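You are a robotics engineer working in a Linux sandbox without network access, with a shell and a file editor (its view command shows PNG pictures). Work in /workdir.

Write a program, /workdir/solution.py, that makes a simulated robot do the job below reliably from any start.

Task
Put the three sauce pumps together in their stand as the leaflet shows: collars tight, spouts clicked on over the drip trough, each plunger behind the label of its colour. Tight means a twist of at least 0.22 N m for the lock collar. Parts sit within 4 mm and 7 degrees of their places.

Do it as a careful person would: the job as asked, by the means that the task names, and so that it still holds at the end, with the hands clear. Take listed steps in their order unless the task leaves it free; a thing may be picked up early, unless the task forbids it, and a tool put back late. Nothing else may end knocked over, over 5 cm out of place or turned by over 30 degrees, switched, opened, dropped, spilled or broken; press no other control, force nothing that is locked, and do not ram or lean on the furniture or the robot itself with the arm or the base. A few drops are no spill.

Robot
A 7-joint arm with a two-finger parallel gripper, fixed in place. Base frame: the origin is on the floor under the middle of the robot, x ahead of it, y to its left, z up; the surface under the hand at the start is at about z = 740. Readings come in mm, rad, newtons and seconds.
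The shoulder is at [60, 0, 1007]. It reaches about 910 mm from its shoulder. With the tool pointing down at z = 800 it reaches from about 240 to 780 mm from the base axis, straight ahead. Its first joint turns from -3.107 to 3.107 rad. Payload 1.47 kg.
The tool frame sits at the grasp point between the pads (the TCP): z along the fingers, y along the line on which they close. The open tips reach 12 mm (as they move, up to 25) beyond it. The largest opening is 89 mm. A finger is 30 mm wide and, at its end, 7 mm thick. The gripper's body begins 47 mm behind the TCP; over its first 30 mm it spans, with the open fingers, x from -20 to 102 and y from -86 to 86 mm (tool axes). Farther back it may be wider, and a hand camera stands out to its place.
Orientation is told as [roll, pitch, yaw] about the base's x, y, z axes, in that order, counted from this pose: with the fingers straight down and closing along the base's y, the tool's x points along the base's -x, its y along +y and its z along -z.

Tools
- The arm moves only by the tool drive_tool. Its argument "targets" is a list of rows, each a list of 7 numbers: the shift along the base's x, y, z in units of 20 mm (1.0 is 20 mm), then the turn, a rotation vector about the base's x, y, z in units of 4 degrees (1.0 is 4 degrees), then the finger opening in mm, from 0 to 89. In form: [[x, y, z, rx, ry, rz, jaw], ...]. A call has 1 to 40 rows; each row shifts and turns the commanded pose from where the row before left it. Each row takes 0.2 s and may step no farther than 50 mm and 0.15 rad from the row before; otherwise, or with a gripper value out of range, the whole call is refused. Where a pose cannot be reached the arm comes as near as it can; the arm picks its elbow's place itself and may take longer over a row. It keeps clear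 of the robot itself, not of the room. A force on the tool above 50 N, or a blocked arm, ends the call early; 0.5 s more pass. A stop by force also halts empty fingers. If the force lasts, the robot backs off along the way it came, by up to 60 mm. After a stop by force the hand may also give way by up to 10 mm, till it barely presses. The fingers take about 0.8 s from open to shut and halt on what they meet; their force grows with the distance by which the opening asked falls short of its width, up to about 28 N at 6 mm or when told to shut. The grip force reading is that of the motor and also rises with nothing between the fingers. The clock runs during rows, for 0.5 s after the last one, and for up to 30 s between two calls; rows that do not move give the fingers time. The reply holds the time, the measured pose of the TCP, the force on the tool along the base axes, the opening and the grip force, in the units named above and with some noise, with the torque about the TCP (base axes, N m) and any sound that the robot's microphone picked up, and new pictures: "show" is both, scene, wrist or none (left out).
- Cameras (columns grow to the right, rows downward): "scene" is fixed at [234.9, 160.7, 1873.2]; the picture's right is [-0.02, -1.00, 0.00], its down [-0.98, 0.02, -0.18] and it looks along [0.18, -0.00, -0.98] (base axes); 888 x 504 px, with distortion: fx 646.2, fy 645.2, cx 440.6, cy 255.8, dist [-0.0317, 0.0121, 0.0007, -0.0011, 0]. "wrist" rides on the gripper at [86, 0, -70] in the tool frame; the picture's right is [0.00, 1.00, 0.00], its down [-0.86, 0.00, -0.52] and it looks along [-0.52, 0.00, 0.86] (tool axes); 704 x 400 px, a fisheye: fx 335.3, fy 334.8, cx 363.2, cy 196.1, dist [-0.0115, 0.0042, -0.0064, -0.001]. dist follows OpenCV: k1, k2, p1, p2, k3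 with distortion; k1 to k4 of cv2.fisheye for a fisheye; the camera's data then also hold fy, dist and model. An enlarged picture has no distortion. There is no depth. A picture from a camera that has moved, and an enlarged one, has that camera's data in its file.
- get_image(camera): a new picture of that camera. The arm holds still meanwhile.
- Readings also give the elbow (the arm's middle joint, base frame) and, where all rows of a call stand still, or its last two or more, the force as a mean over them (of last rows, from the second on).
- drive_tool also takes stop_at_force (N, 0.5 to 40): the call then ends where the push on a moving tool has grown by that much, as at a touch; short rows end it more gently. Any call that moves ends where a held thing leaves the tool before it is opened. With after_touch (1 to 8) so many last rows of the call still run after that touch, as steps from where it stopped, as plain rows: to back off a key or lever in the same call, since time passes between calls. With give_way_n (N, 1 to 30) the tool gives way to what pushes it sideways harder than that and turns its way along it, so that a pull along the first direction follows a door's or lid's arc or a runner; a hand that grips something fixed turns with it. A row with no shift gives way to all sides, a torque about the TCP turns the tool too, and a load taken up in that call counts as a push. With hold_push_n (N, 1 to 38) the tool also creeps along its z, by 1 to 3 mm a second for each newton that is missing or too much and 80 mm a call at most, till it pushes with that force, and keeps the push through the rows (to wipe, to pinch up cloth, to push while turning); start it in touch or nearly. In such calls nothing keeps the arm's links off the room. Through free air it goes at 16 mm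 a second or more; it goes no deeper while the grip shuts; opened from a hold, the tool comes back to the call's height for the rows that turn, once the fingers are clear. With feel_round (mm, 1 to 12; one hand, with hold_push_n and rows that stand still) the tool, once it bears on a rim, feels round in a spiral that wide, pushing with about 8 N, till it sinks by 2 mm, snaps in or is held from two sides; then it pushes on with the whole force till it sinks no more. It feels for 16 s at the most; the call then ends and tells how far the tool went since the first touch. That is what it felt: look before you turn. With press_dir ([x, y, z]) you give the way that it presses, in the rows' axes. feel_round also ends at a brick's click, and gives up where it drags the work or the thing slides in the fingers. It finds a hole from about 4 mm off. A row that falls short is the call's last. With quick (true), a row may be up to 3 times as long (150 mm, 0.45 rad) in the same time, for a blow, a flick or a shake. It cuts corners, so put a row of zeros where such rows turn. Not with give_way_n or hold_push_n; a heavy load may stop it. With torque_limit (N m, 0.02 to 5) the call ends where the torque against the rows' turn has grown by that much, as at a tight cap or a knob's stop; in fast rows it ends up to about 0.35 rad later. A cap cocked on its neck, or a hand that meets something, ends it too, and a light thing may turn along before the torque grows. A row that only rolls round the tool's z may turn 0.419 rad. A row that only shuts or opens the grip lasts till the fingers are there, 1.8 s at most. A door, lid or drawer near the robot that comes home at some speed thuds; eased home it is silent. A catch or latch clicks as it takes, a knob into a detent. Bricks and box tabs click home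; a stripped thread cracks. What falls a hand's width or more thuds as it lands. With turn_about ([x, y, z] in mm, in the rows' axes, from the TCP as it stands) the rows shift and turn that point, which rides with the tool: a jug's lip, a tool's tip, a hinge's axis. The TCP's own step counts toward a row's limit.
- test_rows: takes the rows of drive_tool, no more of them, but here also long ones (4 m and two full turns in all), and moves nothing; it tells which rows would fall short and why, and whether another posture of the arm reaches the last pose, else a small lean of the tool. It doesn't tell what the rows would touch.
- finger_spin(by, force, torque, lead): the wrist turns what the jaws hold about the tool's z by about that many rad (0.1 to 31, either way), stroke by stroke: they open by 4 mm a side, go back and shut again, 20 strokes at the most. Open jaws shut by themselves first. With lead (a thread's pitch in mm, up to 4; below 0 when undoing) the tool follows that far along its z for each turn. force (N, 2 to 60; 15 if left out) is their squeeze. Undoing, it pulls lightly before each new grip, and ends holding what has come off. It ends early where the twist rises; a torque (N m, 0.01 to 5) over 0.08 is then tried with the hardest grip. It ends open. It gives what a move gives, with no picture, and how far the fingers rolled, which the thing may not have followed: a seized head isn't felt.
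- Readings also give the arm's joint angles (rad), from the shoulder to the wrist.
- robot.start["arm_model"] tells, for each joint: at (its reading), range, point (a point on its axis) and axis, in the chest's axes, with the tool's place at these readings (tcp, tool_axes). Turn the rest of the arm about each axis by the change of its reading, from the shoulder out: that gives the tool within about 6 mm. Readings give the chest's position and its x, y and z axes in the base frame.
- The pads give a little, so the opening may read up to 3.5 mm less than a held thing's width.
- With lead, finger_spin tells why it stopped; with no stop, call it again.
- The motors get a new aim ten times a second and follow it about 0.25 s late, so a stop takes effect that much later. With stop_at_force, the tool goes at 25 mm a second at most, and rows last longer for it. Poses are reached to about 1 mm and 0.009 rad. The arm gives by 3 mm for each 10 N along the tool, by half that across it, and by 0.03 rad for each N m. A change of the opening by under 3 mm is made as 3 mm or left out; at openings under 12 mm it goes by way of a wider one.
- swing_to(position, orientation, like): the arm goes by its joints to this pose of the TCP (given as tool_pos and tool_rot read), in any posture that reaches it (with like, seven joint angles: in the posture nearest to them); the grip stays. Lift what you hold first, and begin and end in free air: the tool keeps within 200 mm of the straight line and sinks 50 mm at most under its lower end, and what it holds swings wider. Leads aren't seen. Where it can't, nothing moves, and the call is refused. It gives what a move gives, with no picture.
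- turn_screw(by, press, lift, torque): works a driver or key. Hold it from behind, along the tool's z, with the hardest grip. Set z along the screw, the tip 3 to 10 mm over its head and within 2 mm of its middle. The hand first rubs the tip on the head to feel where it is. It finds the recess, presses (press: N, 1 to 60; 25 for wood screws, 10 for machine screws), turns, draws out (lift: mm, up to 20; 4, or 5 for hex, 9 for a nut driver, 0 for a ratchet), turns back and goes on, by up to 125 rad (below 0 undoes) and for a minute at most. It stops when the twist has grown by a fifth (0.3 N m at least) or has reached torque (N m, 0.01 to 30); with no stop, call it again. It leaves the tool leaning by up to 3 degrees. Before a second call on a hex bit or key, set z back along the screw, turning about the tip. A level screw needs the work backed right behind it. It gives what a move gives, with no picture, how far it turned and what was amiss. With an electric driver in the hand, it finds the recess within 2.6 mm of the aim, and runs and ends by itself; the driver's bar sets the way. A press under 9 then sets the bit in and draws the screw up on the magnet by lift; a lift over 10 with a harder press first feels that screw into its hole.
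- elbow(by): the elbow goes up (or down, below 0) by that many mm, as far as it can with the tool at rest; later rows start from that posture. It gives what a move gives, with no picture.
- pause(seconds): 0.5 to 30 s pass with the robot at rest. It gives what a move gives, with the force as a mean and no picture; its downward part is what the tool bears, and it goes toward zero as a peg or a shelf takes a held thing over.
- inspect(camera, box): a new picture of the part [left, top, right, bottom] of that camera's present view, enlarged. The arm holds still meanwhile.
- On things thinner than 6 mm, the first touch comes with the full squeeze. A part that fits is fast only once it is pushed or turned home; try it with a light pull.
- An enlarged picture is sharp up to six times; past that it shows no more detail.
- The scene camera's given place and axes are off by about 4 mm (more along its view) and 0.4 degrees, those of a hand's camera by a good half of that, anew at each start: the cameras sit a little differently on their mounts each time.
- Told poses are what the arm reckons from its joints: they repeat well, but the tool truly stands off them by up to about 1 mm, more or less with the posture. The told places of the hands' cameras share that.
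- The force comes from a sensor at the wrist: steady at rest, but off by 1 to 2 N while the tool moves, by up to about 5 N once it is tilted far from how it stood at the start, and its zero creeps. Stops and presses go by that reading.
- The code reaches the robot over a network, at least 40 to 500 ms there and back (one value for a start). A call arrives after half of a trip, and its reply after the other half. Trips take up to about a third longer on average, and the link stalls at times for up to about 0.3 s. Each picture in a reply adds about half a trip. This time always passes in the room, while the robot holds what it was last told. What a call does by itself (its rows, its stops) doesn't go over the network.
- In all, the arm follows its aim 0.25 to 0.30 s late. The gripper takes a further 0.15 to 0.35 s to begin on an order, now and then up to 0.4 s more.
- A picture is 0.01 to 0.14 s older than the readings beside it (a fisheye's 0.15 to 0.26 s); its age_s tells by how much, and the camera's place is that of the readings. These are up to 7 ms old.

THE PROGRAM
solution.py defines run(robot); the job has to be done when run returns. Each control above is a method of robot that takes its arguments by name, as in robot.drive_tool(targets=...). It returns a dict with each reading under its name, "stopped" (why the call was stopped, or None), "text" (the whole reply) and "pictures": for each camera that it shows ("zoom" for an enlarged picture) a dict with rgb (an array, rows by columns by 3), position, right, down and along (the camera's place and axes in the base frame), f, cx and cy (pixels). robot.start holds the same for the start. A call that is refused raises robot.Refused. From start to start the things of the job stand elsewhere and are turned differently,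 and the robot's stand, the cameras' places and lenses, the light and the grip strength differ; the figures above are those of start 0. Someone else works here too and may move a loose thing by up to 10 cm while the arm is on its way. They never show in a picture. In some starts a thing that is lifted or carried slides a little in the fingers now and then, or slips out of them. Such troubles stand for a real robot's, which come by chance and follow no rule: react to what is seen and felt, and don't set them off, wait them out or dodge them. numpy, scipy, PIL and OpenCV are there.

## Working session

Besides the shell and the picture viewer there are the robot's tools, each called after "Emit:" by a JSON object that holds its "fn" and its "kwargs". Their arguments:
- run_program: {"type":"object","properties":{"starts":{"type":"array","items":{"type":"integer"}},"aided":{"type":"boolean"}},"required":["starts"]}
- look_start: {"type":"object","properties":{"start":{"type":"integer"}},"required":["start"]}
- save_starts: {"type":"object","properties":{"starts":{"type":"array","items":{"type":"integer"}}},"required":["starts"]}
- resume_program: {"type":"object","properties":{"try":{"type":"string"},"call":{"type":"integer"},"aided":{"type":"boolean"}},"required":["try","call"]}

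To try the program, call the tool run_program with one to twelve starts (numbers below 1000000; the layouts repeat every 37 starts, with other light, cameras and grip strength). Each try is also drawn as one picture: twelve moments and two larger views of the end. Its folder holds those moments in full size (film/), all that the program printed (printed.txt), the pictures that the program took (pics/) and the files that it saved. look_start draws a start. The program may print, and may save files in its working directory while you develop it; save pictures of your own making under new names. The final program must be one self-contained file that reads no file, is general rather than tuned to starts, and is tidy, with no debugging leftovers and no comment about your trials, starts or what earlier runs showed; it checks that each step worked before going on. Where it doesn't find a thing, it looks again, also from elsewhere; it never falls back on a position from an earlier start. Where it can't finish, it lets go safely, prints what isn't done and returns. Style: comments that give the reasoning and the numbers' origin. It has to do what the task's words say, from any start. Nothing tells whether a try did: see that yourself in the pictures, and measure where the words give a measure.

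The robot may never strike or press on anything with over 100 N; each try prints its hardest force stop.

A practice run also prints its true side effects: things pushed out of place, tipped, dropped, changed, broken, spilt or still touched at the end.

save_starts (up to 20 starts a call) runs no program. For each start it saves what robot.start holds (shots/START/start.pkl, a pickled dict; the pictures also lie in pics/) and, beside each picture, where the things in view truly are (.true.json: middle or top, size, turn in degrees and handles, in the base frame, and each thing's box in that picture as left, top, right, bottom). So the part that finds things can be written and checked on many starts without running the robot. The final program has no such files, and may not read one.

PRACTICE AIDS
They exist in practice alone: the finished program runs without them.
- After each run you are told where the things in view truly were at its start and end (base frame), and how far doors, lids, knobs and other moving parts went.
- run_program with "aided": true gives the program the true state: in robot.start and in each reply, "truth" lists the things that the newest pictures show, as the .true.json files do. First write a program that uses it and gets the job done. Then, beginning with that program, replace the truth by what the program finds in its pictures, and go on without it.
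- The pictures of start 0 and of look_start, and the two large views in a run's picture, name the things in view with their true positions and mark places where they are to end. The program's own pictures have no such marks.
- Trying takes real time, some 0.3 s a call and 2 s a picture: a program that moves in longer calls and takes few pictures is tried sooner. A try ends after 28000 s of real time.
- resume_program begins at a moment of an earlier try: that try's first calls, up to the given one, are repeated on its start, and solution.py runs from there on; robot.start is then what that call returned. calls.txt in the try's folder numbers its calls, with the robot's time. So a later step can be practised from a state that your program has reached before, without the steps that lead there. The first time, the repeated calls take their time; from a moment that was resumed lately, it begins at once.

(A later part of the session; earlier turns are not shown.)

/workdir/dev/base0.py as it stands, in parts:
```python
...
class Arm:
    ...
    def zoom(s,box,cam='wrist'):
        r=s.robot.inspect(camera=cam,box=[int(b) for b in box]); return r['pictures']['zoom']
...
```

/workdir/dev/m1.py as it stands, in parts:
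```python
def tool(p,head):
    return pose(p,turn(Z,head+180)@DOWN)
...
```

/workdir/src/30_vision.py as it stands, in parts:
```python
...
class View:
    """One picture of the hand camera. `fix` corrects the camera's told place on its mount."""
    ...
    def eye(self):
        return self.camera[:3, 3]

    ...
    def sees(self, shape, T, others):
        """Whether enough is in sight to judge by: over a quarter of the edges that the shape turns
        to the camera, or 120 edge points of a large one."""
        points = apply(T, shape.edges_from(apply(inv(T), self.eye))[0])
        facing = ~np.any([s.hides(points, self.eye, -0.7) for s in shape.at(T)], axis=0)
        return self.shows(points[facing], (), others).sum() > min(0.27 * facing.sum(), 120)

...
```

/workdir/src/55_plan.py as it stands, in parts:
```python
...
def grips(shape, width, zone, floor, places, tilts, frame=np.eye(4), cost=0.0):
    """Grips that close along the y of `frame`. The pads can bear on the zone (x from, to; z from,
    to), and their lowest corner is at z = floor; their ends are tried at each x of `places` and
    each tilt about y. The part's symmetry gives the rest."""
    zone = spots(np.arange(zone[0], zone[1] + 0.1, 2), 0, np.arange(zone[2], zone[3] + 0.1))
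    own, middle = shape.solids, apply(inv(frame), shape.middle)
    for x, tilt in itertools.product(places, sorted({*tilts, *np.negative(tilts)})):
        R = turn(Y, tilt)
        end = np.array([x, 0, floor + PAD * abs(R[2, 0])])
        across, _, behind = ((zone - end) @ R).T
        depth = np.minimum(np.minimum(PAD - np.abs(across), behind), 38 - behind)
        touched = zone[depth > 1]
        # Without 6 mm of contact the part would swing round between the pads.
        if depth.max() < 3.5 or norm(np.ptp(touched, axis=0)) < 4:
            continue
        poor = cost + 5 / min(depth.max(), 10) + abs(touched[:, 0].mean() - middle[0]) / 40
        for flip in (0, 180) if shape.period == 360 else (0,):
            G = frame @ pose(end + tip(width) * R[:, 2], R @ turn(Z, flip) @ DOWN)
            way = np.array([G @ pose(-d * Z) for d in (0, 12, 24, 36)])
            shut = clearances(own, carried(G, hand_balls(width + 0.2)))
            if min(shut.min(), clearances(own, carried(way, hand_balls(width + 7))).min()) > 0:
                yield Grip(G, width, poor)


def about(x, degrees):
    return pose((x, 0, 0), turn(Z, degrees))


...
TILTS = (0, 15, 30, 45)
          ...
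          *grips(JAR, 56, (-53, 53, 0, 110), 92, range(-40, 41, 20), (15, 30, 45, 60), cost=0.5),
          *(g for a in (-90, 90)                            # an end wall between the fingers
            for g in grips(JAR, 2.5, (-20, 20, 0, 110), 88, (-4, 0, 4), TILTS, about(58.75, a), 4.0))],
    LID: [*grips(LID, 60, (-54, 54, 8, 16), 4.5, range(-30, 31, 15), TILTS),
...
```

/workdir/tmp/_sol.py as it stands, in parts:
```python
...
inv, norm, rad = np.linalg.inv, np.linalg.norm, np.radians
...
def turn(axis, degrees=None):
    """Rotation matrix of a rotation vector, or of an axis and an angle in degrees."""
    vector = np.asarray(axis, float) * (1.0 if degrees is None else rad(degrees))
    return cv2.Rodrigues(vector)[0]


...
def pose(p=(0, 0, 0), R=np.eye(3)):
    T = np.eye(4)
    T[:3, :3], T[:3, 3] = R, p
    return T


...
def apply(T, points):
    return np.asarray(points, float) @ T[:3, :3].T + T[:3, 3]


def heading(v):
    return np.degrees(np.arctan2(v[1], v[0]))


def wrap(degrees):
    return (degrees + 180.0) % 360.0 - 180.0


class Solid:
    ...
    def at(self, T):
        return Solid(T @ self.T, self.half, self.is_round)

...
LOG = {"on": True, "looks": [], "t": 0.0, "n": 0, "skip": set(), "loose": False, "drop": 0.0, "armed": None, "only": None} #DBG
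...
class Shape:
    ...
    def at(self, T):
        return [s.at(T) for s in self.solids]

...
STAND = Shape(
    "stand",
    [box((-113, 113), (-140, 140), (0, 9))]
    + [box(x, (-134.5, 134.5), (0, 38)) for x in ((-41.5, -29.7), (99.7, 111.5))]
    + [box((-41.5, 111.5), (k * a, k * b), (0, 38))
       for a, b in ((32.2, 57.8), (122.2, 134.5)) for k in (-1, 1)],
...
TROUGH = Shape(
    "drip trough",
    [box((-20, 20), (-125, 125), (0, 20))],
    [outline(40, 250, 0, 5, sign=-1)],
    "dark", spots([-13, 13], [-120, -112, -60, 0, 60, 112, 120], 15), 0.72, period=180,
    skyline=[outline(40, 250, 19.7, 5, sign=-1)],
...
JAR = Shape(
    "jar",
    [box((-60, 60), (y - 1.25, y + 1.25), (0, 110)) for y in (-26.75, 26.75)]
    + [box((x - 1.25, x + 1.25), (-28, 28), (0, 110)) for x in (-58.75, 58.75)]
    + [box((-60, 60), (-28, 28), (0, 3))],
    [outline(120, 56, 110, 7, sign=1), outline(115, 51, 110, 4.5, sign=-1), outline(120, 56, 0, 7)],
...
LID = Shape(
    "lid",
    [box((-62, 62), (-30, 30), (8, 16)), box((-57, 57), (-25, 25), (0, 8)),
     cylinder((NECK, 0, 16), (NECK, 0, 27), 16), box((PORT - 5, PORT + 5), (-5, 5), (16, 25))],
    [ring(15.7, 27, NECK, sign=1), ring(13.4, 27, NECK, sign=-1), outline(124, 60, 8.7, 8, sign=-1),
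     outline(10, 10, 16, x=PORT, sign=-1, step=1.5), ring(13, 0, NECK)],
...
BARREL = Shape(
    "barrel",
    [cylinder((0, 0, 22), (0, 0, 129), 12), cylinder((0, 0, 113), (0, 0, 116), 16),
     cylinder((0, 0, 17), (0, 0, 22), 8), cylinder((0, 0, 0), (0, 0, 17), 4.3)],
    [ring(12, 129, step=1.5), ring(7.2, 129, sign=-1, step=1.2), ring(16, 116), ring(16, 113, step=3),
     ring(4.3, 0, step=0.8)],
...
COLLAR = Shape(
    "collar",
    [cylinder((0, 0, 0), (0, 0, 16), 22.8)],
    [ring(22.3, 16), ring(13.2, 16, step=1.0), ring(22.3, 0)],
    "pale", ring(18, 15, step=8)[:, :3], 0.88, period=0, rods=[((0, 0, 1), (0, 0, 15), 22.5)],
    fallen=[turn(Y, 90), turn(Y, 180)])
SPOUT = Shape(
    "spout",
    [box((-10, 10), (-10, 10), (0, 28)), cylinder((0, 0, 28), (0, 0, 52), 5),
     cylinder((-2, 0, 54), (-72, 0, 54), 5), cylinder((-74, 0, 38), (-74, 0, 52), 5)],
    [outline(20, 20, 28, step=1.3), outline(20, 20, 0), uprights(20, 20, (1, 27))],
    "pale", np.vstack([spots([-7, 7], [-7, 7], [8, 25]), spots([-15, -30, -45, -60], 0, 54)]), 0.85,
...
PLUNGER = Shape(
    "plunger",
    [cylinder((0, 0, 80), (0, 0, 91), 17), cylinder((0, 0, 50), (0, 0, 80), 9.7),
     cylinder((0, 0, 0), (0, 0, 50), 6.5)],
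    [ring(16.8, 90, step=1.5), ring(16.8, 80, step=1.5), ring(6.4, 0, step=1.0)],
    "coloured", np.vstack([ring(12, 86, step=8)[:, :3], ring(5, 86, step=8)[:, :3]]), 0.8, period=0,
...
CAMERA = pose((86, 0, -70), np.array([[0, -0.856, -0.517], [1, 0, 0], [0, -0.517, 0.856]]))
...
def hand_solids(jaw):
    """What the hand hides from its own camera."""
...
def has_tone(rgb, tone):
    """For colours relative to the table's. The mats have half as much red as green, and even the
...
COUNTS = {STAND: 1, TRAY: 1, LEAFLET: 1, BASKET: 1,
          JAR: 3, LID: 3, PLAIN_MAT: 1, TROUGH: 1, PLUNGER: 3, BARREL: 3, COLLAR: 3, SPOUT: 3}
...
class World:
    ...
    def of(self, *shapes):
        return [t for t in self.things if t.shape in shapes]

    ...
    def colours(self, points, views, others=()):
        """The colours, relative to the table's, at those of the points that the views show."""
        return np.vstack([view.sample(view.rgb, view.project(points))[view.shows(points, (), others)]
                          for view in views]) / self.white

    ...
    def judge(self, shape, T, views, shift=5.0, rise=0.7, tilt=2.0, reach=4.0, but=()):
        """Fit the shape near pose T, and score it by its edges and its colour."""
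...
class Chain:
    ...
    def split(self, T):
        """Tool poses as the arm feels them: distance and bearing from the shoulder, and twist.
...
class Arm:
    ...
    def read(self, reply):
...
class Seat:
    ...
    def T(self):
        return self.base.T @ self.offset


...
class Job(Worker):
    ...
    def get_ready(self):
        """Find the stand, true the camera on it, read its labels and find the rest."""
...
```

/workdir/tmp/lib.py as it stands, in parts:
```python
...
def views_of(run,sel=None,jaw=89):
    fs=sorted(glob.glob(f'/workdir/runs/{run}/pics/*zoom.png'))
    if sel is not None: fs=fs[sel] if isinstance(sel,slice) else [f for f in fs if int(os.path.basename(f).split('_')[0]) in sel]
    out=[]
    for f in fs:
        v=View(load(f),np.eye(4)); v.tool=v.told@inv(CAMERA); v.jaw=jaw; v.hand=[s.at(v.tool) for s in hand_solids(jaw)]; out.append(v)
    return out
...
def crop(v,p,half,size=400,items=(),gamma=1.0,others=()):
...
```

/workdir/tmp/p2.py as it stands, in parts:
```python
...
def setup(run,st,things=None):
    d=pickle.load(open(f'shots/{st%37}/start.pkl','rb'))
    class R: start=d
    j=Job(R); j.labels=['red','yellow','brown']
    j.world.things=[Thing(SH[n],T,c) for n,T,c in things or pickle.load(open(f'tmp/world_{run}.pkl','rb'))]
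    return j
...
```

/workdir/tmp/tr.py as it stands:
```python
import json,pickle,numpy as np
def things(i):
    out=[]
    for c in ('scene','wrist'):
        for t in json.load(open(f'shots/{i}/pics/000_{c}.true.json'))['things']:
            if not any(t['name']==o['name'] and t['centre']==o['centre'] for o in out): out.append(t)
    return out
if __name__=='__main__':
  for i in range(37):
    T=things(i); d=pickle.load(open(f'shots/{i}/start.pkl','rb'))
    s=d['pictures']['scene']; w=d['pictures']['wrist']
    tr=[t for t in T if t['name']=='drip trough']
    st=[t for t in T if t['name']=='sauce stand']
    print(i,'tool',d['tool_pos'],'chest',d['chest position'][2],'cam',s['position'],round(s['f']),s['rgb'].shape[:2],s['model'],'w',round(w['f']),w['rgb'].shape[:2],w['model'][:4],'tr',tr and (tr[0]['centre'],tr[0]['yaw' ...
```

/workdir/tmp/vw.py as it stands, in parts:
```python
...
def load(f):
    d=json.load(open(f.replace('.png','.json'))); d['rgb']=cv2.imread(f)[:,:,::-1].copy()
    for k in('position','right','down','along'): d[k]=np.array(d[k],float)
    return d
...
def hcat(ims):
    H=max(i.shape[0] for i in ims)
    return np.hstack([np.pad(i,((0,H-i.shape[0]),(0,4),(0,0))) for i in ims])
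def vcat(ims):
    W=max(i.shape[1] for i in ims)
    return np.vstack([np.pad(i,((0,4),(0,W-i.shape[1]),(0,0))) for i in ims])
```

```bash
        What is still missing then is taken to be where a look from near suggested it most."""
        world, doubtful, seen_at = self.world, list(doubtful), list(seen_at)
        for first in (-70, -84, None):
            leads, most = [*leads, *(seen for seen, _ in doubtful)], len(seen_at) + 3
            for lead in sorted(leads, key=lambda seen: -seen.worth):
                new = all(norm((lead.middle - place)[:2]) > 70 for place in seen_at)
                if lead.shape in world.missing() and new and len(seen_at) < most:
                    log("lead", lead.name, lead.middle, lead.score, lead.worth) #DBG
                    seen_at.append(lead.middle)
                    doubtful += self.examine(lead.middle)
            if world.missing() and first:
                leads = world.survey(self.charts(self.look_over(first)))
        for seen, views in sorted(doubtful, key=lambda item: -item[0].worth):
            world.admit([seen], views, DOUBTFUL)

    # ----- taking -----

    def confirm(self, thing, views, close):
        """See that the part is as it was thought to be and, from afar, that its neighbours are."""
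        world, before = self.world, Thing(thing.shape, thing.T)
        seen = world.refine(thing, views)
        log("refined", thing.name, seen.score, thing.middle, thing.middle - before.middle, angle(thing.T[:3, 2], Z)) #DBG
        if (seen.points or close) and seen.score < (DOUBTFUL if thing.examined else PLAIN):
            world.letdowns.append(before)
            raise Trouble(f"the {thing.name} is not as it was seen before", thing.middle)
        for other in () if close else world.loose():
            if 0 < norm(other.middle - thing.middle) < 150 and not other.examined:
                if world.judge(other.shape, other.T, views, 3.0, but=[other]).refuted:
                    other.examined = True
                    raise Trouble(f"the {other.name} is not where it was", other.middle)

    def fetch(self, plan):
        """Take up a part, after a look from above it and one from close by."""
        arm, thing, views = self.arm, plan.thing, []
        try:
            for close in (False, True):
                ready = plan.take @ pose(-BACK * Z)
                if close:
                    self.approach(ready, plan.jaw)
                else:
                    self.go(shifted(ready, HIGH * Z), plan.jaw, down=False)
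                views.append(self.look(thing.skin if close else None))
                self.confirm(thing, views, close)
                plan = self.planner.revise(plan)
            self.approach(plan.take @ pose(-BACK * Z), plan.jaw)
            self.reach(plan.take, plan.jaw, thing)
            arm.grip(plan.grip.width - 10)
            log("gripped", arm.p - plan.take[:3, 3], arm.width, arm.force) #DBG
            # The pads give by up to 3.5 mm.
            if not max(plan.grip.width - 4, 0.8) < arm.width < plan.grip.width + 2.5:
                self.world.letdowns.append(Thing(thing.shape, thing.T))
                self.let_go(plan.jaw)
                raise Trouble(f"the fingers did not close on the {thing.name}", thing.middle)
        except Trouble:
            self.planner.failures.append(plan.take)
            raise
        self.world.held, self.grip, self.errand = thing, plan.grip, plan
        arm_drop(self, thing) #DBG
        self.move([shifted(arm.T, 20 * Z)], stride=5, stop_at_force=14)

    def approach(self, ready, jaw):
        """Go to a pose: straight if it is about under the hand, and else by way of a safe height."""
        arm = self.arm
        if norm((ready - arm.T)[:2, 3]) > 15 or norm((ready - arm.T)[:3, :3]) > 0.2:
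            return self.go(ready, jaw)
        arm.jaw = jaw
        self.move([ready], stride=10, rest=1, stop_at_force=7)

    def reach(self, stance, jaw, thing):
        """Slide the open fingers round the part."""
        arm = self.arm
        self.drive([stance], stride=5, stop_at_force=4)
        short = norm(arm.p - stance[:3, 3])
        if short > (3 if arm.stopped else 6):
            self.let_go(jaw)
            raise Trouble(f"the fingers stopped {short:.0f} mm short of the {thing.name}", thing.middle)
        if not arm.stopped:
            arm.settle(stance)

    # ----- leaving -----

    def see_load(self, view):
        """Measure how the part sits in the fingers. They fix it along the line on which they close;
        it can have slid along the pads, and turned about that line."""
        thing, tool = self.world.held, self.arm.T
        shape, frame = thing.shape, tool @ pose((tip(self.grip.width) - 8) * Z)
        sag, flat = -unit(tool[2, :3] * [1, 0, 1]), 4.0 if self.grip.width < 12 else 1.0

        def sighted(slide, spin, play):
            start = frame @ pose(slide * sag, turn(Y, spin)) @ inv(frame) @ thing.T
            slack = [1.5 * play, 1.0, 1.5 * play, flat, play ** 2, 0.6 * flat]
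            T, support = fit(shape, start, [view], slack, 1.5 + play, frame=frame)
            # It is more likely to be as it was gripped.
            return Sighting(shape, T, support.mean() / shape.par - 0.05 * (play > 1), len(support))

        sightings = [sighted(0, 0, 1.0), sighted(6, 0, 2.5)]
        if max(seen.score for seen in sightings) < 0.8:
            sightings += [sighted(slide, spin, 2.5) for slide in (-6, 0, 6, 13)
                          for spin in (0, -10, 10, -22, 22, -36, 36)]
        seen = max(sightings, key=lambda seen: seen.score * min(seen.points / max(sightings[0].points, 1), 1) ** 0.3)
        d = inv(frame) @ seen.T @ inv(thing.T) @ frame #DBG
        log("load", thing.name, sightings[0].score, seen.score, d[:3, 3], np.degrees(rotvec(d[:3, :3]))) #DBG
        if seen.score > DOUBTFUL:
            thing.T, self.grip = seen.T, Grip(inv(seen.T) @ tool, self.grip.width)
        view.hand += thing.solids
        return seen.score > DOUBTFUL

    def see_base(self, base, view):
        """Measure where the thing stands that the part goes on. A jar has 4 mm of play in its bay,
        and what sits on it goes along."""
        world, lowest = self.world, base
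        while lowest.seat and lowest.seat.base.seat:
            lowest = lowest.seat.base
        seen = world.judge(base.shape, base.T, [view], 3.0, 0.5, 0.2, but=[base])
        log("base", base.name, seen.score, (seen.T - base.T)[:3, 3], wrap(heading(seen.T[:3, 0]) - heading(base.T[:3, 0]))) #DBG
        if seen.refuted and not base.examined:
            base.examined = True
            raise Trouble(f"the {base.name} is not where it was", base.middle)
        if seen.score > (PLAIN if base.shape in FIXTURES else DOUBTFUL):
            # It stays level and at its height, so that the errors of such fits do not add up.
            change = seen.T @ inv(base.T) if base.shape.period else pose(seen.middle - base.middle)
            world.move(lowest, levelled(change @ lowest.T, lowest.T[2, 3]))

    def line_up(self, plan):
        """Bring the held part over its seat and sight both in one picture. Gives the tool's pose
        with the part in the seat, and the opening with which to let go there."""
        thing, seat = plan.thing, plan.seat
        for _ in range(4):
            # A lid hides the jar under it, so it is held back from the camera's side.
            aside = -unit(plan.leave[:3, 0] * [1, 1, 0]) * (70 if seat.base.shape is JAR else 0)
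            self.go(shifted(plan.leave, (seat.depth + 22) * Z + aside), down=False)
            small = seat.base.shape not in FIXTURES
            view = self.look(np.vstack([thing.skin, seat.base.skin]) if small else None)
            if not self.see_load(view) and seat.final and not thing.examined:
                thing.examined = True
                raise Trouble(f"the {thing.name} is not in the fingers as it should be")
            if seat.depth:
                self.see_base(seat.base, view)
            stances = self.planner.stances(thing, seat.T, [self.grip], plan.leave, room=-1.0)
            before, (_, plan.leave, jaw) = plan.leave, stances.best(0)
            if plan.leave is None:
                raise Trouble(f"the {thing.name} cannot be put there as it is held")
            if norm((plan.leave - before)[:3, 3]) < 15 and norm((plan.leave - before)[:3, :3]) < 0.15:
                return plan.leave, jaw
        raise Trouble(f"the {thing.name} keeps sliding in the fingers")

    def lower(self, stance, seat, feel):
        """Go down till the load bears, and give how far above the stance that is. The last rows
        are short for a soft touch. A firmer push gets a part past a chamfer."""
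        arm, bottom = self.arm, shifted(stance, -10 * Z)
        if seat.depth < 10 or self.drive([shifted(stance, 8 * Z)], stride=5, stop_at_force=5):
            self.drive([bottom], stride=2, stop_at_force=5)
        if seat.depth and arm.p[2] > stance[2, 3] + 4:
            log("firmer", arm.p - stance[:3, 3], arm.force) #DBG
            if feel:
                self.drive([], rest=10, hold_push_n=8, feel_round=4, press_dir=[0, 0, -1])
                log("felt", arm.p - stance[:3, 3], arm.force) #DBG
            self.drive([shifted(arm.T, (bottom[2, 3] - arm.p[2]) * Z)], stride=4, stop_at_force=9)
        log("lowered", arm.p - stance[:3, 3], arm.force) #DBG
        return arm.p[2] - stance[2, 3]

    def click(self):
        """Push a spout on till it is heard to snap; push fits take 6 to 24 N."""
        for force in (12, 18, 27):
            if "snap" not in self.arm.heard:
                self.drive([shifted(self.arm.T, -14 * Z)], stride=2, stop_at_force=force)
        return "snap" in self.arm.heard

    def deliver(self, plan):
        """Carry the held part to its seat and lower it in by feel."""
        arm, world, thing, seat = self.arm, self.world, plan.thing, plan.seat
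        for attempt in range(3):
            stance, jaw = self.line_up(plan)
            above = shifted(stance, (seat.depth + 6) * Z)
            self.move([shifted(above, max(arm.p[2] - above[2, 3], 0) * Z)], stride=20)
            self.move([above], stride=5, rest=1, stop_at_force=7)
            arm.settle(above)
            arm.heard = ""
            high = self.lower(stance, seat, feel=attempt > 0)
            if not seat.depth:
                break
            if -7 < high < 5.5 and (thing.shape is not SPOUT or self.click()):
                break
            self.move([shifted(arm.T, (above[2, 3] - arm.p[2]) * Z)], stride=5, stop_at_force=14)
        else:
            self.planner.failures.append(stance)
            raise Trouble(f"the {thing.name} does not go home", seat.T[:3, 3])
        thing.T, thing.seat = seat.T, seat if seat.final else None
        thing.fast, thing.examined, self.checked = seat.final and thing.shape is SPOUT, False, False
        self.let_go(jaw)
        views = [self.look(thing.skin)]
        if not seat.final:
            self.setbacks += 1
            if world.refine(thing, views).score < SURE:
                self.suspects.append(thing.middle)
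        elif not self.sits(thing, seat, views, DOUBTFUL) and not thing.fast:
            self.suspects.append(thing.middle)

    def put_down(self):
        """A plan for laying the held part down as it is held, as upright as can be."""
        thing, plans = self.world.held, []
        for place in self.planner.resting_places(thing):
            stances = self.planner.stances(thing, place.T, [self.grip])
            plans.append(Plan(thing, place, stances, stances))
        plans = [plan for plan in plans if plan.cost < np.inf]
        if not plans:
            raise Stuck(f"there is no place to put the {thing.name} down")
        return min(plans, key=lambda plan: plan.cost - 10 * plan.seat.T[2, 2])

    def tighten(self, collar):
        """Screw a collar down, with the hand upright on the neck's axis."""
        arm, seat = self.arm, collar.seat
        grip = Grip(pose((0, 0, 4.5 + tip(45.6)), DOWN), 45.6)
        collar.T = shifted(seat.T, -THREAD * min(collar.turned / 12.6, 1) * Z)
        stances = self.planner.stances(collar, collar.T, [grip], arm.T @ pose(BACK * Z))
        _, stance, jaw = stances.best(0)
        if stance is None:
            raise Trouble("there is no room to turn the collar", collar.middle)
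        self.approach(stance @ pose(-BACK * Z), jaw)
        self.reach(stance, jaw, collar)
        arm.stopped = ""
        while collar.turned < 30 and not arm.stopped:
            reply = arm.read(self.robot.finger_spin(by=16, force=15, torque=TWIST, lead=2.8))
            collar.turned += reply["fingers rolled"]
        log("spun", collar.turned, arm.p - stance[:3, 3], arm.stopped) #DBG
        # The thread has two turns. A collar that binds long before that is cocked on its neck, and
        # one that never binds has not caught. Either is undone, and then put on anew.
        collar.fast = "torque" in arm.stopped and collar.turned > 9
        if collar.fast:
            collar.T = shifted(seat.T, -THREAD * Z)
            return self.let_go(arm.width)
        arm.read(self.robot.finger_spin(by=-min(collar.turned + 3, 16), force=15, lead=-2.8))
        collar.seat, collar.turned = None, 0.0
        self.let_go(jaw)
        raise Trouble("the collar did not screw down as it should")

    # ----- the whole -----

    def step(self):
        """Do the next thing; False if nothing is left."""
        world, seats = self.world, self.open_seats()
        slack = [t for t in world.of(COLLAR) if t.seat and not t.fast]
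        if LOG["loose"]: slack = [] #DBG
        things = [t for t in world.loose() if seats and t.shape is seats[0].shape]
        if world.held:
            self.deliver(self.errand or self.put_down())
        elif self.suspects:
            place = self.suspects.pop()
            self.search(doubtful=self.examine(place), seen_at=[place])
        elif slack:
            self.tighten(slack[0])
        elif things:
            self.fetch(self.planner.choose(things, seats))
        elif seats:
            self.search()
            if seats[0].shape in world.missing() and len(self.open_seats()) == len(seats):
                if not any(t.shape is seats[0].shape for t in world.loose()):
                    raise Stuck(f"a {seats[0].shape.name} is not to be found")
        elif not self.checked:
            self.suspects, self.checked = [world.of(STAND)[0].middle], True
        else:
            return False
        return True

    def work(self):
        best = 0
        while self.setbacks < PATIENCE:
            try:
                if self.planner is None:
                    self.get_ready()
                if not self.step():
                    return
            except (Trouble, self.robot.Refused) as trouble:
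                log("TROUBLE", trouble) #DBG
                print(f"Trying again: {trouble}.")
                self.errand, self.setbacks = None, self.setbacks + 1
                if getattr(trouble, "place", None) is not None and self.planner:
                    self.suspects.append(trouble.place)
            progress = sum(bool(t.seat) + t.fast for t in self.world.things)
            if progress > best:
                best, self.setbacks = progress, 0
        raise Stuck("too many attempts have failed")

    def withdraw(self):
        """Lower what is held till it bears on something, let go, and leave the hand clear."""
        arm = self.arm
        if self.world.held:
            arm.drive([shifted(arm.T, (TABLE - arm.p[2]) * Z)], stride=5, stop_at_force=4)
            self.world.held = None
            arm.grip(arm.width + 2 * GAPS[0])
            arm.drive([arm.T @ pose(-BACK * Z)], stride=5, stop_at_force=7)
        if arm.p[2] < TABLE + 280:
            arm.drive([shifted(arm.T, (TABLE + 280 - arm.p[2]) * Z)], stride=10, stop_at_force=10)

    def undone(self):
        for shape, *_ in STEPS:
            done = [t for t in self.world.of(shape) if t.seat and (t.fast or shape not in (COLLAR, SPOUT))]
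            if len(done) < COUNTS[shape]:
                yield f"{shape.name} ({len(done)} of {COUNTS[shape]} in place)"


def run(robot):
    robot = dev_robot(robot) #DBG
    job = Job(robot)
    dev_work(job) #DBG
    try:
        job.work()
        print("The three pumps are put together.")
    except Stuck as reason:
        log("STUCK", reason) #DBG
        print(f"Stopping, as {reason}. Not done: {', '.join(job.undone())}.")
    finally:
        job.withdraw()
        log("END", time.process_time()) #DBG
E
mv src/60_job.py dev/old_60_job.py
sed -i 's/self.stopped = reply\["stopped"\]/self.stopped = reply["stopped"] or ""/' src/50_arm.py
python3 - <<'E'
body='''
import pickle, time
LOG = {"on": True, "looks": [], "t": 0.0, "n": 0, "skip": set(), "loose": False, "drop": 0.0, "armed": None, "only": None}
def log(*items):
    if LOG["on"]: print("[%.0f p%d]" % (LOG["t"], LOG["n"]), *[np.round(x, 1).tolist() if isinstance(x, np.ndarray) else round(float(x), 2) if isinstance(x, (float, np.floating)) else x for x in items], file=open("log.txt", "a") if LOG["on"] is True else None, flush=True)
def keep_look(self):
    LOG["n"] += 1
    LOG["looks"].append(dict(tool=self.arm.T, jaw=self.arm.width, fix=self.fix, white=self.world.white, table=self.world.table, truth=LOG.get("truth"), things=[(t.shape.name, t.T, t.colour, t.seat is not None, t is self.world.held) for t in self.world.things]))
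    pickle.dump(LOG["looks"], open("looks.pkl", "wb"))
class Dropper:
    def __init__(self, robot):
        self.robot = robot
    def __getattr__(self, name):
        return getattr(self.robot, name)
    def inspect(self, **k):
        reply = self.robot.inspect(**k); LOG["truth"] = reply.get("truth"); return reply
    def drive_tool(self, targets, **k):
        n = LOG["armed"]
        if n is None or k: return self.robot.drive_tool(targets=targets, **k)
        if n >= len(targets):
            LOG["armed"] -= len(targets); return self.robot.drive_tool(targets=targets, **k)
        LOG["armed"] = None; jaw = targets[0][6]
        tail = (targets[n:n + 3] + [[0.0] * 7] * 3)[:3]
        self.robot.drive_tool(targets=targets[:n] + [r[:6] + [min(89.0, jaw + 30)] for r in tail][:40 - n])
        self.robot.drive_tool(targets=[[0.0] * 6 + [min(89.0, jaw + 30)]] * 2)
        reply = dict(self.robot.drive_tool(targets=[[0.0] * 6 + [jaw]] * 3)); reply["stopped"] = "DROPPED: left the tool"
        return reply
def dev_robot(robot):
    if "truth" not in robot.start: return robot
    LOG.update(DEV); LOG["rng"] = np.random.default_rng(int(abs(robot.start["pictures"]["scene"]["position"][0]) * 1000) + DEV["seed"]); LOG["dropped"] = {}
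    return Dropper(robot)
def arm_drop(job, thing):
    LOG["armed"] = None
    if LOG["drop"] and job.errand.seat.final:
        key = thing.shape.name, len([t for t in job.world.of(thing.shape) if t.seat])
        if key not in LOG["dropped"] and (LOG["only"] is None or thing.shape.name in LOG["only"]):
            LOG["dropped"][key] = True
            if LOG["rng"].random() < LOG["drop"]: LOG["armed"] = int(LOG["rng"].integers(0, 20)); log("will drop at row", LOG["armed"])
def dev_work(job):
    while LOG["drop"]:
        try: return job.work()
        except Stuck as reason:
            log("STUCK, skipping", reason); job.withdraw(); job.setbacks = 0; job.suspects = []; LOG["armed"] = None
            seats = job.open_seats()
            if not seats: return
            LOG["skip"].add(seats[0].shape.name); COUNTS[seats[0].shape] = len(job.world.of(seats[0].shape))
DEV = {"drop": 0.4, "loose": True, "seed": 1}
'''
open('/workdir/src/15_debug.py','w').write(''.join(l+' #DBG\n' for l in body.strip('\n').split('\n')))
E
sed -i 's/w.refuted=\[\]/w.letdowns=[]/; s/t=Thing(SH\[name\],T,c); w.things.append(t)/t=Thing(SH[name],T); t.colour=c; t.hue=COLOURS.get(c); w.things.append(t)/; s/inv(w.things\[0\].T)@T,0)/inv(w.things[0].T)@T,0,True)/' tmp/lib.py
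time python3 -c "
import sys; sys.path.insert(0,'tmp')
from lib import *
for s in GRIPS: print(s.name,len(GRIPS[s]),len(ROUGH_GRIPS[s]),len(s.leanings),sorted({(g.width) for g in GRIPS[s]+ROUGH_GRIPS[s]}), {w:sum(g.width==w for g in ROUGH_GRIPS[s]) for w in {g.width for g in ROUGH_GRIPS[s]}})
"
```

```text
drip trough 44 34 43 [20, 40] {40: 19, 20: 15}
jar 100 65 42 [2.5, 56] {56: 65}
lid 234 192 88 [16, 32, 60] {16: 12, 60: 180}
barrel 37 124 6 [24] {24: 124}
collar 25 34 6 [16, 45.6] {16: 1, 45.6: 33}
spout 70 120 85 [10, 20] {10: 40, 20: 80}
plunger 33 53 6 [11, 13, 19.4, 34] {11: 1, 19.4: 12, 13: 40}
real	0m1.155s
user	0m1.207s
sys	0m0.061s
```

```bash
cd /workdir && python3 - <<'E'
def sub(f,a,b):
    s=open(f).read(); assert s.count(a)==1,(f,a); open(f,'w').write(s.replace(a,b))
sub('src/55_plan.py','''    own, middle = shape.solids, apply(inv(frame), shape.middle)
''','''    own, middle = shape.solids, apply(inv(frame), shape.middle)
    symmetric = shape.period < 360 and abs(frame[2, 2]) > 0.99 and not frame[:2, 3].any()
''')
sub('src/55_plan.py','''for flip in (0, 180) if shape.period == 360 else (0,):''','''for flip in (0,) if symmetric else (0, 180):''')
sub('src/55_plan.py','''          *(g for a in (-90, 90)                            # an end wall between the fingers
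            for g in grips(JAR, 2.5, (-20, 20, 0, 110), 88, (-4, 0, 4), TILTS, about(58.75, a), 4.0))],''','''          *grips(JAR, 2.5, (-20, 20, 0, 110), 88, (-4, 0, 4), TILTS, about(58.75, 90), 4.0)],''')
E
python3 -c "import pyflakes" ; python3 -c "
import sys; sys.path.insert(0,'tmp')
from tr import things
import json
for t in things(16): print(json.dumps(t)[:230])
" | head -24; cat tmp/a2.py
```

```text
{"name": "sauce stand", "centre": [370.0, 395.0, 759.0], "size": [280.0, 226.0, 38.0], "yaw": -41.0, "tilt": 0, "foot_top_z": [740.0, 778.0], "box": [388, 198, 528, 326]}
{"name": "sauce jar", "centre": [206.0, 801.0, 800.0], "size": [56.0, 120.0, 110.0], "yaw": -37.0, "tilt": 5, "foot_top_z": [740.0, 861.0], "box": [251, 224, 303, 288]}
{"name": "sauce jar", "centre": [191.0, 665.0, 803.0], "size": [56.0, 120.0, 110.0], "yaw": -45.0, "tilt": 0, "foot_top_z": [748.0, 858.0], "box": [303, 250, 348, 313]}
{"name": "sauce jar", "centre": [266.0, 603.0, 803.0], "size": [56.0, 120.0, 110.0], "yaw": -27.0, "tilt": 0, "foot_top_z": [748.0, 858.0], "box": [336, 233, 388, 293]}
{"name": "pump lid", "centre": [85.0, 559.0, 761.0], "size": [60.0, 124.0, 27.0], "yaw": -45.0, "tilt": 0, "foot_top_z": [748.0, 775.0], "box": [332, 315, 372, 370]}
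{"name": "pump lid", "centre": [22.0, 621.0, 761.0], "size": [60.0, 124.0, 27.0], "yaw": -45.0, "tilt": 0, "foot_top_z": [748.0, 775.0], "box": [297, 329, 337, 385]}
{"name": "pump barrel", "centre": [590.0, 332.0, 812.0], "size": [32.0, 32.0, 129.0], "yaw": -45.0, "tilt": 0, "foot_top_z": [748.0, 877.0], "box": [507, 170, 522, 192]}
{"name": "red plunger", "centre": [552.0, 294.0, 794.0], "size": [34.0, 33.0, 93.0], "yaw": -45.0, "tilt": 0, "foot_top_z": [748.0, 841.0], "box": [516, 193, 531, 211]}
{"name": "pump barrel", "centre": [781.0, 255.0, 804.0], "size": [32.0, 32.0, 129.0], "yaw": 165.0, "tilt": 0, "foot_top_z": [740.0, 869.0], "box": [557, 117, 575, 147]}
{"name": "yellow plunger", "centre": [596.0, 250.0, 794.0], "size": [34.0, 33.0, 93.0], "yaw": -45.0, "tilt": 0, "foot_top_z": [748.0, 841.0], "box": [539, 184, 554, 202]}
{"name": "pump lid", "centre": [147.0, 496.0, 761.0], "size": [60.0, 124.0, 27.0], "yaw": -45.0, "tilt": 0, "foot_top_z": [748.0, 775.0], "box": [366, 301, 402, 351]}
{"name": "pump barrel", "centre": [777.0, 331.0, 754.0], "size": [32.0, 32.0, 129.0], "yaw": -41.0, "tilt": 87, "foot_top_z": [729.0, 779.0], "box": [516, 114, 548, 155]}
{"name": "brown plunger", "centre": [640.0, 206.0, 794.0], "size": [34.0, 33.0, 93.0], "yaw": -45.0, "tilt": 0, "foot_top_z": [748.0, 841.0], "box": [561, 175, 576, 193]}
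{"name": "drip trough", "centre": [645.0, 105.0, 758.0], "size": [250.0, 40.0, 20.0], "yaw": 45.0, "tilt": 0, "foot_top_z": [748.0, 768.0], "box": [572, 161, 631, 251]}
{"name": "lock collar", "centre": [424.0, 166.0, 756.0], "size": [46.0, 46.0, 16.0], "yaw": -45.0, "tilt": 0, "foot_top_z": [748.0, 764.0], "box": [542, 264, 561, 283]}
{"name": "pump spout", "centre": [489.0, 231.0, 776.0], "size": [20.0, 89.0, 59.0], "yaw": -45.0, "tilt": 3, "foot_top_z": [744.0, 808.0], "box": [523, 223, 546, 253]}
from lib import *
S.LOG['on']=False
for st in (37,83,56,59,41,40):
    r=Run(f'013_start{st}'); n=next(i for i,k in enumerate(r.looks) if np.abs(k['fix']-np.eye(4)).max()>0)  # looks before the fix
    w=r.world(n+1); fix=r.looks[n]['fix']; near=[r.view(i,fix) for i in range(n-2,n+1)]; far=[r.view(i,fix) for i in range(1,n-2)]
    stand=w.of(STAND)[0]; print(st,n,'white',w.white)
    for P in LABELS:
        c=w.colours(apply(stand.T,P),near); m=np.median(c,0); c2=w.colours(apply(stand.T,spots([-39,-37,-34,-32],P[:,1].mean()+np.linspace(-35,35,15),38)),near); sat=c2[np.argsort(c2[:,2]/c2[:,0])[:len(c2)//3]]; m2=np.median(sat,0)
        print('   label',m,m[1:]/m[0],'|',m2,m2[1:]/m2[0],'hue',round((m2[1]-m2[2])/(m2[0]-m2[2]),2))
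    for t in w.of(PLUNGER):
        c=w.colours(apply(t.T,PLUNGER.paint),far,w.solids([t])); m=np.median(c,0); print('   knob',t.colour,m,m[1:]/m[0],'hue',round((m[1]-m[2])/(m[0]-m[2]),2))
r=Run('013_start40'); fix=r.looks[8]['fix']
cv2.imwrite('tmp/m1.png',vcat([hcat([draw(r.view(n,fix),[],640) for n in (1,2)]),hcat([draw(r.view(n,fix),[],640) for n in (3,4)])]))Traceback (most recent call last):
  File "<string>", line 1, in <module>
    import pyflakes
ModuleNotFoundError: No module named 'pyflakes'
```

```bash
cd /workdir && cat > tmp/d2.py <<'E'
from lib import *
import time
from tr import things
NAMES={'sauce stand':STAND,'sauce jar':JAR,'pump lid':LID,'pump barrel':BARREL,'drip trough':TROUGH,'lock collar':COLLAR,'pump spout':SPOUT}
def check(W,start):
    out=[]; errs=[]
    for t in things(start%37):
        sh=NAMES.get(t['name'],PLUNGER if 'plunger' in t['name'] else None)
        if sh is None: continue
        c=[x for x in W.of(sh) if sh is not PLUNGER or x.name==t['name']]
        if not c: out.append(t['name']+' MISSING'); continue
        x=min(c,key=lambda x:norm(x.middle-t['centre'])); d=x.middle-t['centre']; errs.append(d)
        dy=wrap(heading(x.T[:3,0])-t['yaw']-90) if sh.period==360 else 0
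        if norm(d[:2])>3.5 or abs(d[2])>3.5 or abs(dy)>3: out.append(f"{x.name} {d.round()} {dy:.0f}")
    return out,np.median(errs,0)
def job_for(st):
    d=pickle.load(open(f'/workdir/shots/{st%37}/start.pkl','rb'))
    class R:
        start=d
        class Refused(Exception): pass
    return Job(R)
def replay(run):
    st=int(run.split('start')[1]); j=job_for(st)
    fs=sorted(glob.glob(f'/workdir/runs/{run}/pics/*zoom.png'),key=lambda f:int(os.path.basename(f).split('_')[0]))
    V=[]
    for f in fs[:11]:
        v=View(load(f),np.eye(4)); v.tool=v.told@inv(CAMERA); v.jaw=89; v.hand=[s.at(v.tool) for s in hand_solids(89)]; V.append(v)
    far=[v for v in V if v.tool[2,3]>1180]; near=V[len(far):len(far)+3]
    j.look_over=lambda first:far; j.go=lambda *a,**k:None; j.look=lambda *a:near.pop(0)
    j.search=lambda leads:setattr(j,'leads',leads)
    j.get_ready(); return j,far
if __name__=='__main__':
  S.LOG["on"]=2 if len(sys.argv)==2 else False
  S.LOG["all"]=len(sys.argv)==2
  for run in sys.argv[1:]:
    t=time.time(); j,V=replay(run); W=j.world
    sc={}
    for x in W.things: sc[x.shape.name]=min(sc.get(x.shape.name,9),round(float(x.score),2))
    print(run,'%.0fs'%(time.time()-t),{k.name:len(W.of(k)) for k in COUNTS if len(W.of(k))!=COUNTS[k]},*check(W,int(run.split('start')[1])),j.labels,'fix',j.fix[:3,3],list(sc.values()),flush=True)
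    pickle.dump([(t.shape.name,t.T,t.colour) for t in W.things],open(f'tmp/world_{run}.pkl','wb'))
E
(python3 tmp/d2.py 013_start37 013_start40 013_start41 013_start56 013_start59 013_start83 > tmp/o1.txt 2>&1 &) ; python3 tmp/d2.py 012_start1 012_start16 012_start19 012_start22 012_start3 012_start4; sleep 5; cat tmp/o1.txt
```

```text
012_start1 35s {} ['jar [-0.  3. -4.] 0', 'lid [24. 27.  1.] -180', 'barrel [-2.  1.  4.] 0', 'drip trough [ 0.  0. -5.] 0', 'collar [-2.  1. -4.] 0'] [-0.27  1.16 -0.14] ['red', 'yellow', 'brown'] fix [-0.51 -0.96 -0.06] [1.11, 1.08, 1.16, 1.03, 0.97, 0.76, 1.01, 1.25, 0.84, 0.87, 1.05, 0.82]
012_start16 48s {} ['jar [-1.  1. -4.] 0', 'jar [-1. -0. -4.] 0', 'lid [25. 24.  3.] 180', 'lid [-1.  1. -6.] -0', 'drip trough [-2. -3. -5.] 0', 'collar [-3. -2. -5.] 0'] [-0.81 -1.1  -1.4 ] ['red', 'yellow', 'brown'] fix [-2.98 -1.48 -1.32] [0.91, 0.93, 0.97, 1.01, 0.84, 0.75, 1.18, 1.17, 0.87, 0.88, 1.06, 0.85]
012_start19 39s {} ['lid [24. 27.  2.] 180', 'lid [23. 27.  1.] 180', 'drip trough [-1.  3. -4.] 0'] [-1.04  1.29 -0.68] ['red', 'yellow', 'brown'] fix [ 1.93 -1.27 -3.64] [0.75, 0.95, 0.91, 1.02, 0.96, 0.77, 0.81, 1.02, 0.86, 0.9, 1.03, 0.81]
012_start22 43s {} ['jar [ 1.  4. -6.] 0', 'lid [-1.  2.  4.] 0', 'lid [-3.  2. -6.] -0', 'lid [24. 27.  0.] 180', 'drip trough [-3.  5. -5.] 0'] [-1.07  1.56 -1.44] ['red', 'yellow', 'brown'] fix [-1.77 -2.76  2.91] [0.81, 0.99, 0.95, 1.01, 0.92, 0.75, 0.79, 1.17, 0.87, 0.89, 1.0, 0.8]
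012_start3 53s {} ['lid [-1.  3. -4.] 0', 'lid [-2.  3. -6.] 0', 'red plunger [-1.  5.  5.] 0', 'collar [-1.  1. -4.] 0'] [-0.32  2.07 -1.48] ['red', 'yellow', 'brown'] fix [-1.8  -1.6  -0.08] [0.8, 0.91, 1.12, 1.08, 0.87, 0.75, 0.86, 1.03, 0.79, 1.05, 1.34, 1.04]
012_start4 47s {'leaflet': 0} ['stand [64. 64.  0.] 0', 'lid [-0.  2. -6.] -0', 'barrel [-1. -2.  4.] 0', 'yellow plunger [ 2. -2.  4.] 0', 'lid [ 1.  0. -7.] 0', 'drip trough [  60. -136.   -6.] 0', 'collar [-0. -2. -4.] 0'] [ 1.51 -0.42 -1.25] ['brown', 'red', 'yellow'] fix [0.28 1.4  5.32] [0.5, 0.97, 1.16, 0.94, 0.85, 0.94, 0.8, 0.86, 1.0, 0.8, 1.02]
013_start37 53s {} ['lid [-1. -1. -5.] 0', 'lid [-1.  1. -6.] -0', 'red plunger [-1. -4. -2.] 0', 'lid [-1. -1.  4.] 0', 'drip trough [-2. -2. -4.] 0', 'collar [-2. -1. -4.] 0'] [-0.83 -1.13 -1.31] ['red', 'yellow', 'brown'] fix [-1.67 -0.51  3.54] [0.63, 0.86, 1.06, 1.17, 0.8, 1.07, 1.14, 0.94, 0.82, 0.98, 0.78, 0.93]
013_start40 30s {'plunger': 2} ['jar [-3.  2. -2.] 0', 'jar [-2.  2. -5.] 0', 'lid [-4.  1. -6.] 0', 'lid [-5.  2. -6.] 0', 'red plunger MISSING', 'yellow plunger [-1.  2.  4.] 0', 'drip trough [-3.  3. -7.] 0'] [-1.61  1.72 -2.45] ['red', 'yellow', 'brown'] fix [ 1.96 -0.12  3.26] [0.53, 0.84, 1.04, 1.15, 0.79, 0.71, 1.02, 0.71, 0.76, 0.94, 0.78, 1.02]
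013_start41 47s {} ['jar [-1.  1. -5.] 0', 'jar [-1.  0. -5.] 0', 'jar [ 0. -1. -4.] 0', 'lid [-0. -0. -6.] -0', 'lid [-0.  0. -5.] 0', 'lid [-0. -1.  4.] -0', 'drip trough [  39. -157.  -11.] 0', 'collar [-2. -2. -6.] 0'] [-0.38 -1.83 -3.41] ['red', 'yellow', 'brown'] fix [-0.35  2.67  0.09] [0.65, 1.04, 0.89, 0.99, 1.15, 0.78, 0.88, 0.94, 0.89, 0.79, 0.49, 1.05]
013_start56 27s {} ['jar [-3.  2. -5.] 0', 'lid [26. 23.  1.] 179', 'lid [-3. -2. -5.] -0', 'drip trough [-1. -2. -5.] 0', 'spout [ 0. -0. -4.] -0'] [ 0.01 -1.47 -1.98] ['red', 'yellow', 'brown'] fix [ 0.37 -1.86  0.44] [0.76, 0.8, 0.91, 1.11, 0.84, 0.76, 0.92, 0.94, 0.81, 0.92, 1.02, 0.81]
013_start59 32s {} ['jar [-1.  5. -5.] 0', 'lid [-5.  1. -6.] 0', 'lid [-0.  1.  4.] 0', 'lid [24. 27.  2.] -180', 'drip trough [-3.  1. -5.] 0'] [-1.39  1.96 -1.43] ['red', 'yellow', 'brown'] fix [0.89 0.31 6.81] [0.66, 0.88, 1.16, 1.04, 0.97, 0.69, 0.89, 1.1, 0.83, 0.87, 1.04, 0.81]
013_start83 42s {} ['lid [35. -1.  0.] -180', 'drip trough [-2. -2. -6.] 0', 'collar [-4. -1. -6.] 0'] [-0.68 -1.59 -1.11] ['red', 'yellow', 'brown'] fix [-2.41 -0.13  3.38] [0.79, 0.84, 1.09, 1.09, 1.02, 0.72, 1.0, 0.9, 0.83, 0.94, 0.89, 0.77]
```

```bash
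cd /workdir && (python3 tmp/d2.py 012_start4 > tmp/o1.txt 2>&1 &); python3 tmp/d2.py 013_start83 > tmp/o2.txt; sleep 8; grep -E "stand|trough" tmp/o1.txt | cut -c1-130 | head -40; grep -E " lid" tmp/o2.txt | cut -c1-130 | head -20
```

```text
[0 p0]    lead stand [451.3, 400.9, 761.4] 0.07 -43.65 0.48 9.18 False True
[0 p0]    lead stand [448.4, 404.3, 760.1] 0.66 -43.64 0.46 8.08 False True
[0 p0]    lead stand [513.9, 467.0, 760.4] 0.12 -43.66 0.43 6.78 False True
[0 p0]    lead stand [445.5, 409.4, 760.5] 0.29 -43.7 0.37 3.65 False True
[0 p0]    lead stand [398.7, 450.1, 759.4] 0.07 136.29 0.37 3.4 False True
[0 p0]    lead stand [502.9, 461.4, 759.0] 0.75 -43.69 0.25 -2.77 False True
[0 p0]    lead stand [513.6, 467.2, 760.4] 0.1 -43.68 0.5 9.51 False True
[0 p0] found stand [513.6, 467.2, 760.4] 0.1 0.5
[0 p0]    lead stand [451.3, 400.9, 761.4] 0.07 -43.65 0.48 9.18 True True
[0 p0]    lead stand [448.4, 404.3, 760.1] 0.66 -43.64 0.46 8.08 True True
[0 p0]    lead stand [511.8, 470.5, 759.4] 0.71 -43.64 0.42 5.96 True True
[0 p0]    lead stand [445.5, 409.4, 760.5] 0.29 -43.7 0.37 3.65 True True
[0 p0]    lead stand [398.7, 450.1, 759.4] 0.07 136.29 0.37 3.4 True True
[0 p0]    lead stand [390.4, 337.5, 759.6] 0.14 -43.57 0.31 0.4 True True
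[0 p0]    lead stand [502.9, 461.3, 758.9] 0.79 -43.66 0.27 -1.4 True True
[0 p0]    lead stand [462.4, 518.6, 759.0] 0.11 136.3 0.27 -1.44 True True
[0 p0]    lead stand [950.5, 121.8, 758.8] 0.11 44.45 0.15 -5.72 False True
[0 p0]    lead stand [421.2, 376.1, 758.8] 0.72 -43.76 0.18 -5.81 True True
[0 p0] stand [516.1, 465.5, 740.3] -43.76 0.57 fix [0.3, 1.4, 5.3]
[0 p0]    lead drip trough [776.1, -31.3, 751.9] 2.02 134.8 0.94 16.37 False True
[0 p0] found drip trough [776.1, -31.3, 751.9] 2.02 0.94
[0 p0]    lead drip trough [717.5, 102.8, 750.4] 0.45 134.84 1.19 16.19 False True
[0 p0]    lead drip trough [754.8, -52.0, 752.9] 2.14 134.74 0.77 11.98 True True
[0 p0]    lead drip trough [292.0, 232.0, 750.1] 3.42 44.88 0.67 10.13 False True
[0 p0]    lead drip trough [161.4, 363.2, 751.0] 1.68 44.98 0.69 9.14 False True
[0 p0]    lead drip trough [420.6, 423.9, 752.0] 2.55 137.04 0.39 1.52 True True
012_start4 49s {'leaflet': 0} ['stand [64. 64.  0.] 0', 'lid [-0.  2. -6.] -0', 'barrel [-1. -2.  4.] 0', 'yellow plunger [ 2. -2.
[0 p0]    lead lid [354.6, 195.9, 763.6] 1.05 -0.19 0.97 17.42 False False
[0 p0]    lead lid [354.4, 371.7, 764.6] 0.35 0.1 0.97 17.2 False False
[0 p0]    lead lid [354.7, 284.0, 763.6] 0.17 0.23 0.91 14.05 False False
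[0 p0]    lead lid [389.8, 371.9, 761.2] 0.11 -179.9 0.72 9.69 False True
[0 p0] found lid [389.8, 371.9, 761.2] 0.11 0.72
[0 p0]    lead lid [389.6, 284.0, 760.8] 1.64 179.75 0.61 7.24 False True
[0 p0]    lead lid [381.2, -437.4, 755.4] 0.78 -0.06 0.45 4.38 False True
[0 p0]    lead lid [405.0, -437.2, 756.7] 1.69 -0.09 0.43 3.69 False True
[0 p0]    lead lid [509.3, 316.2, 756.8] 2.61 0.1 0.55 2.85 False True
[0 p0]    lead lid [474.5, -436.9, 756.7] 1.86 -0.06 0.39 2.51 False True
[0 p0]    lead lid [457.8, -436.9, 755.9] 1.78 -0.03 0.38 2.35 False True
[0 p0]    lead lid [365.0, -437.6, 754.1] 0.55 179.99 0.37 1.9 False True
[0 p0]    lead lid [436.9, -437.3, 755.5] 2.46 0.02 0.36 1.76 False True
[0 p0]    lead lid [353.6, 284.4, 758.8] 177.35 0.28 1.12 17.91 False True
[0 p0] found lid [353.6, 284.4, 758.8] 177.35 1.12
[0 p0]    lead lid [354.6, 195.9, 763.6] 1.14 -0.2 0.97 17.47 False True
[0 p0] found lid [354.6, 195.9, 763.6] 1.14 0.97
[0 p0]    lead lid [353.3, 194.7, 757.4] 178.64 -0.13 1.02 16.48 True True
[0 p0]    lead lid [354.9, 284.3, 764.6] 1.13 0.29 0.91 14.88 True True
[0 p0]    lead lid [389.2, 284.0, 757.1] 177.24 -179.79 0.86 11.45 False True
```

```bash
cd /workdir && cat > tmp/a.py <<'E'
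from d2 import *
S.LOG['on']=False
V=views_of('012_start4',slice(0,9)); far=[v for v in V if v.tool[2,3]>1180]; near=V[len(far):len(far)+3]
W=World(far)
ims=[]
for p in ((451.3,400.9),(513.6,467.2)):
    T=pose((*p,740),turn(Z,-43.65)); s=W.judge(STAND,T,far,5,.7,.3); print(s.score,s.points,[ (round(W.judge(STAND,s.T,[v],5,.7,.3).score,2),W.judge(STAND,s.T,[v],5,.7,.3).points) for v in far+near])
    print(has_tone(W.colours(apply(s.T,STAND.paint),far),'coloured').mean())
    vs=[v for v in far if v.sees(STAND,s.T,[])]
    ims.append(hcat([crop(v,(470,420,760),230,430,[(STAND,s.T)]) for v in vs[-3:]]))
cv2.imwrite('tmp/m1.png',vcat(ims))
E
python3 tmp/a.py
```

```text
0.6084392770887822 2464 [(np.float64(0.7), 182), (np.float64(0.84), 872), (np.float64(0.22), 1010), (np.float64(1.07), 394), (0.0, 0), (0.0, 0), (np.float64(1.04), 862), (np.float64(1.06), 1010), (np.float64(0.39), 978)]
0.5425531914893617
0.4365716616262773 2617 [(np.float64(0.62), 200), (np.float64(0.5), 959), (np.float64(0.2), 1010), (np.float64(0.35), 440), (0.0, 0), (0.0, 0), (np.float64(1.16), 565), (np.float64(0.49), 1010), (np.float64(0.2), 940)]
0.5052631578947369
```

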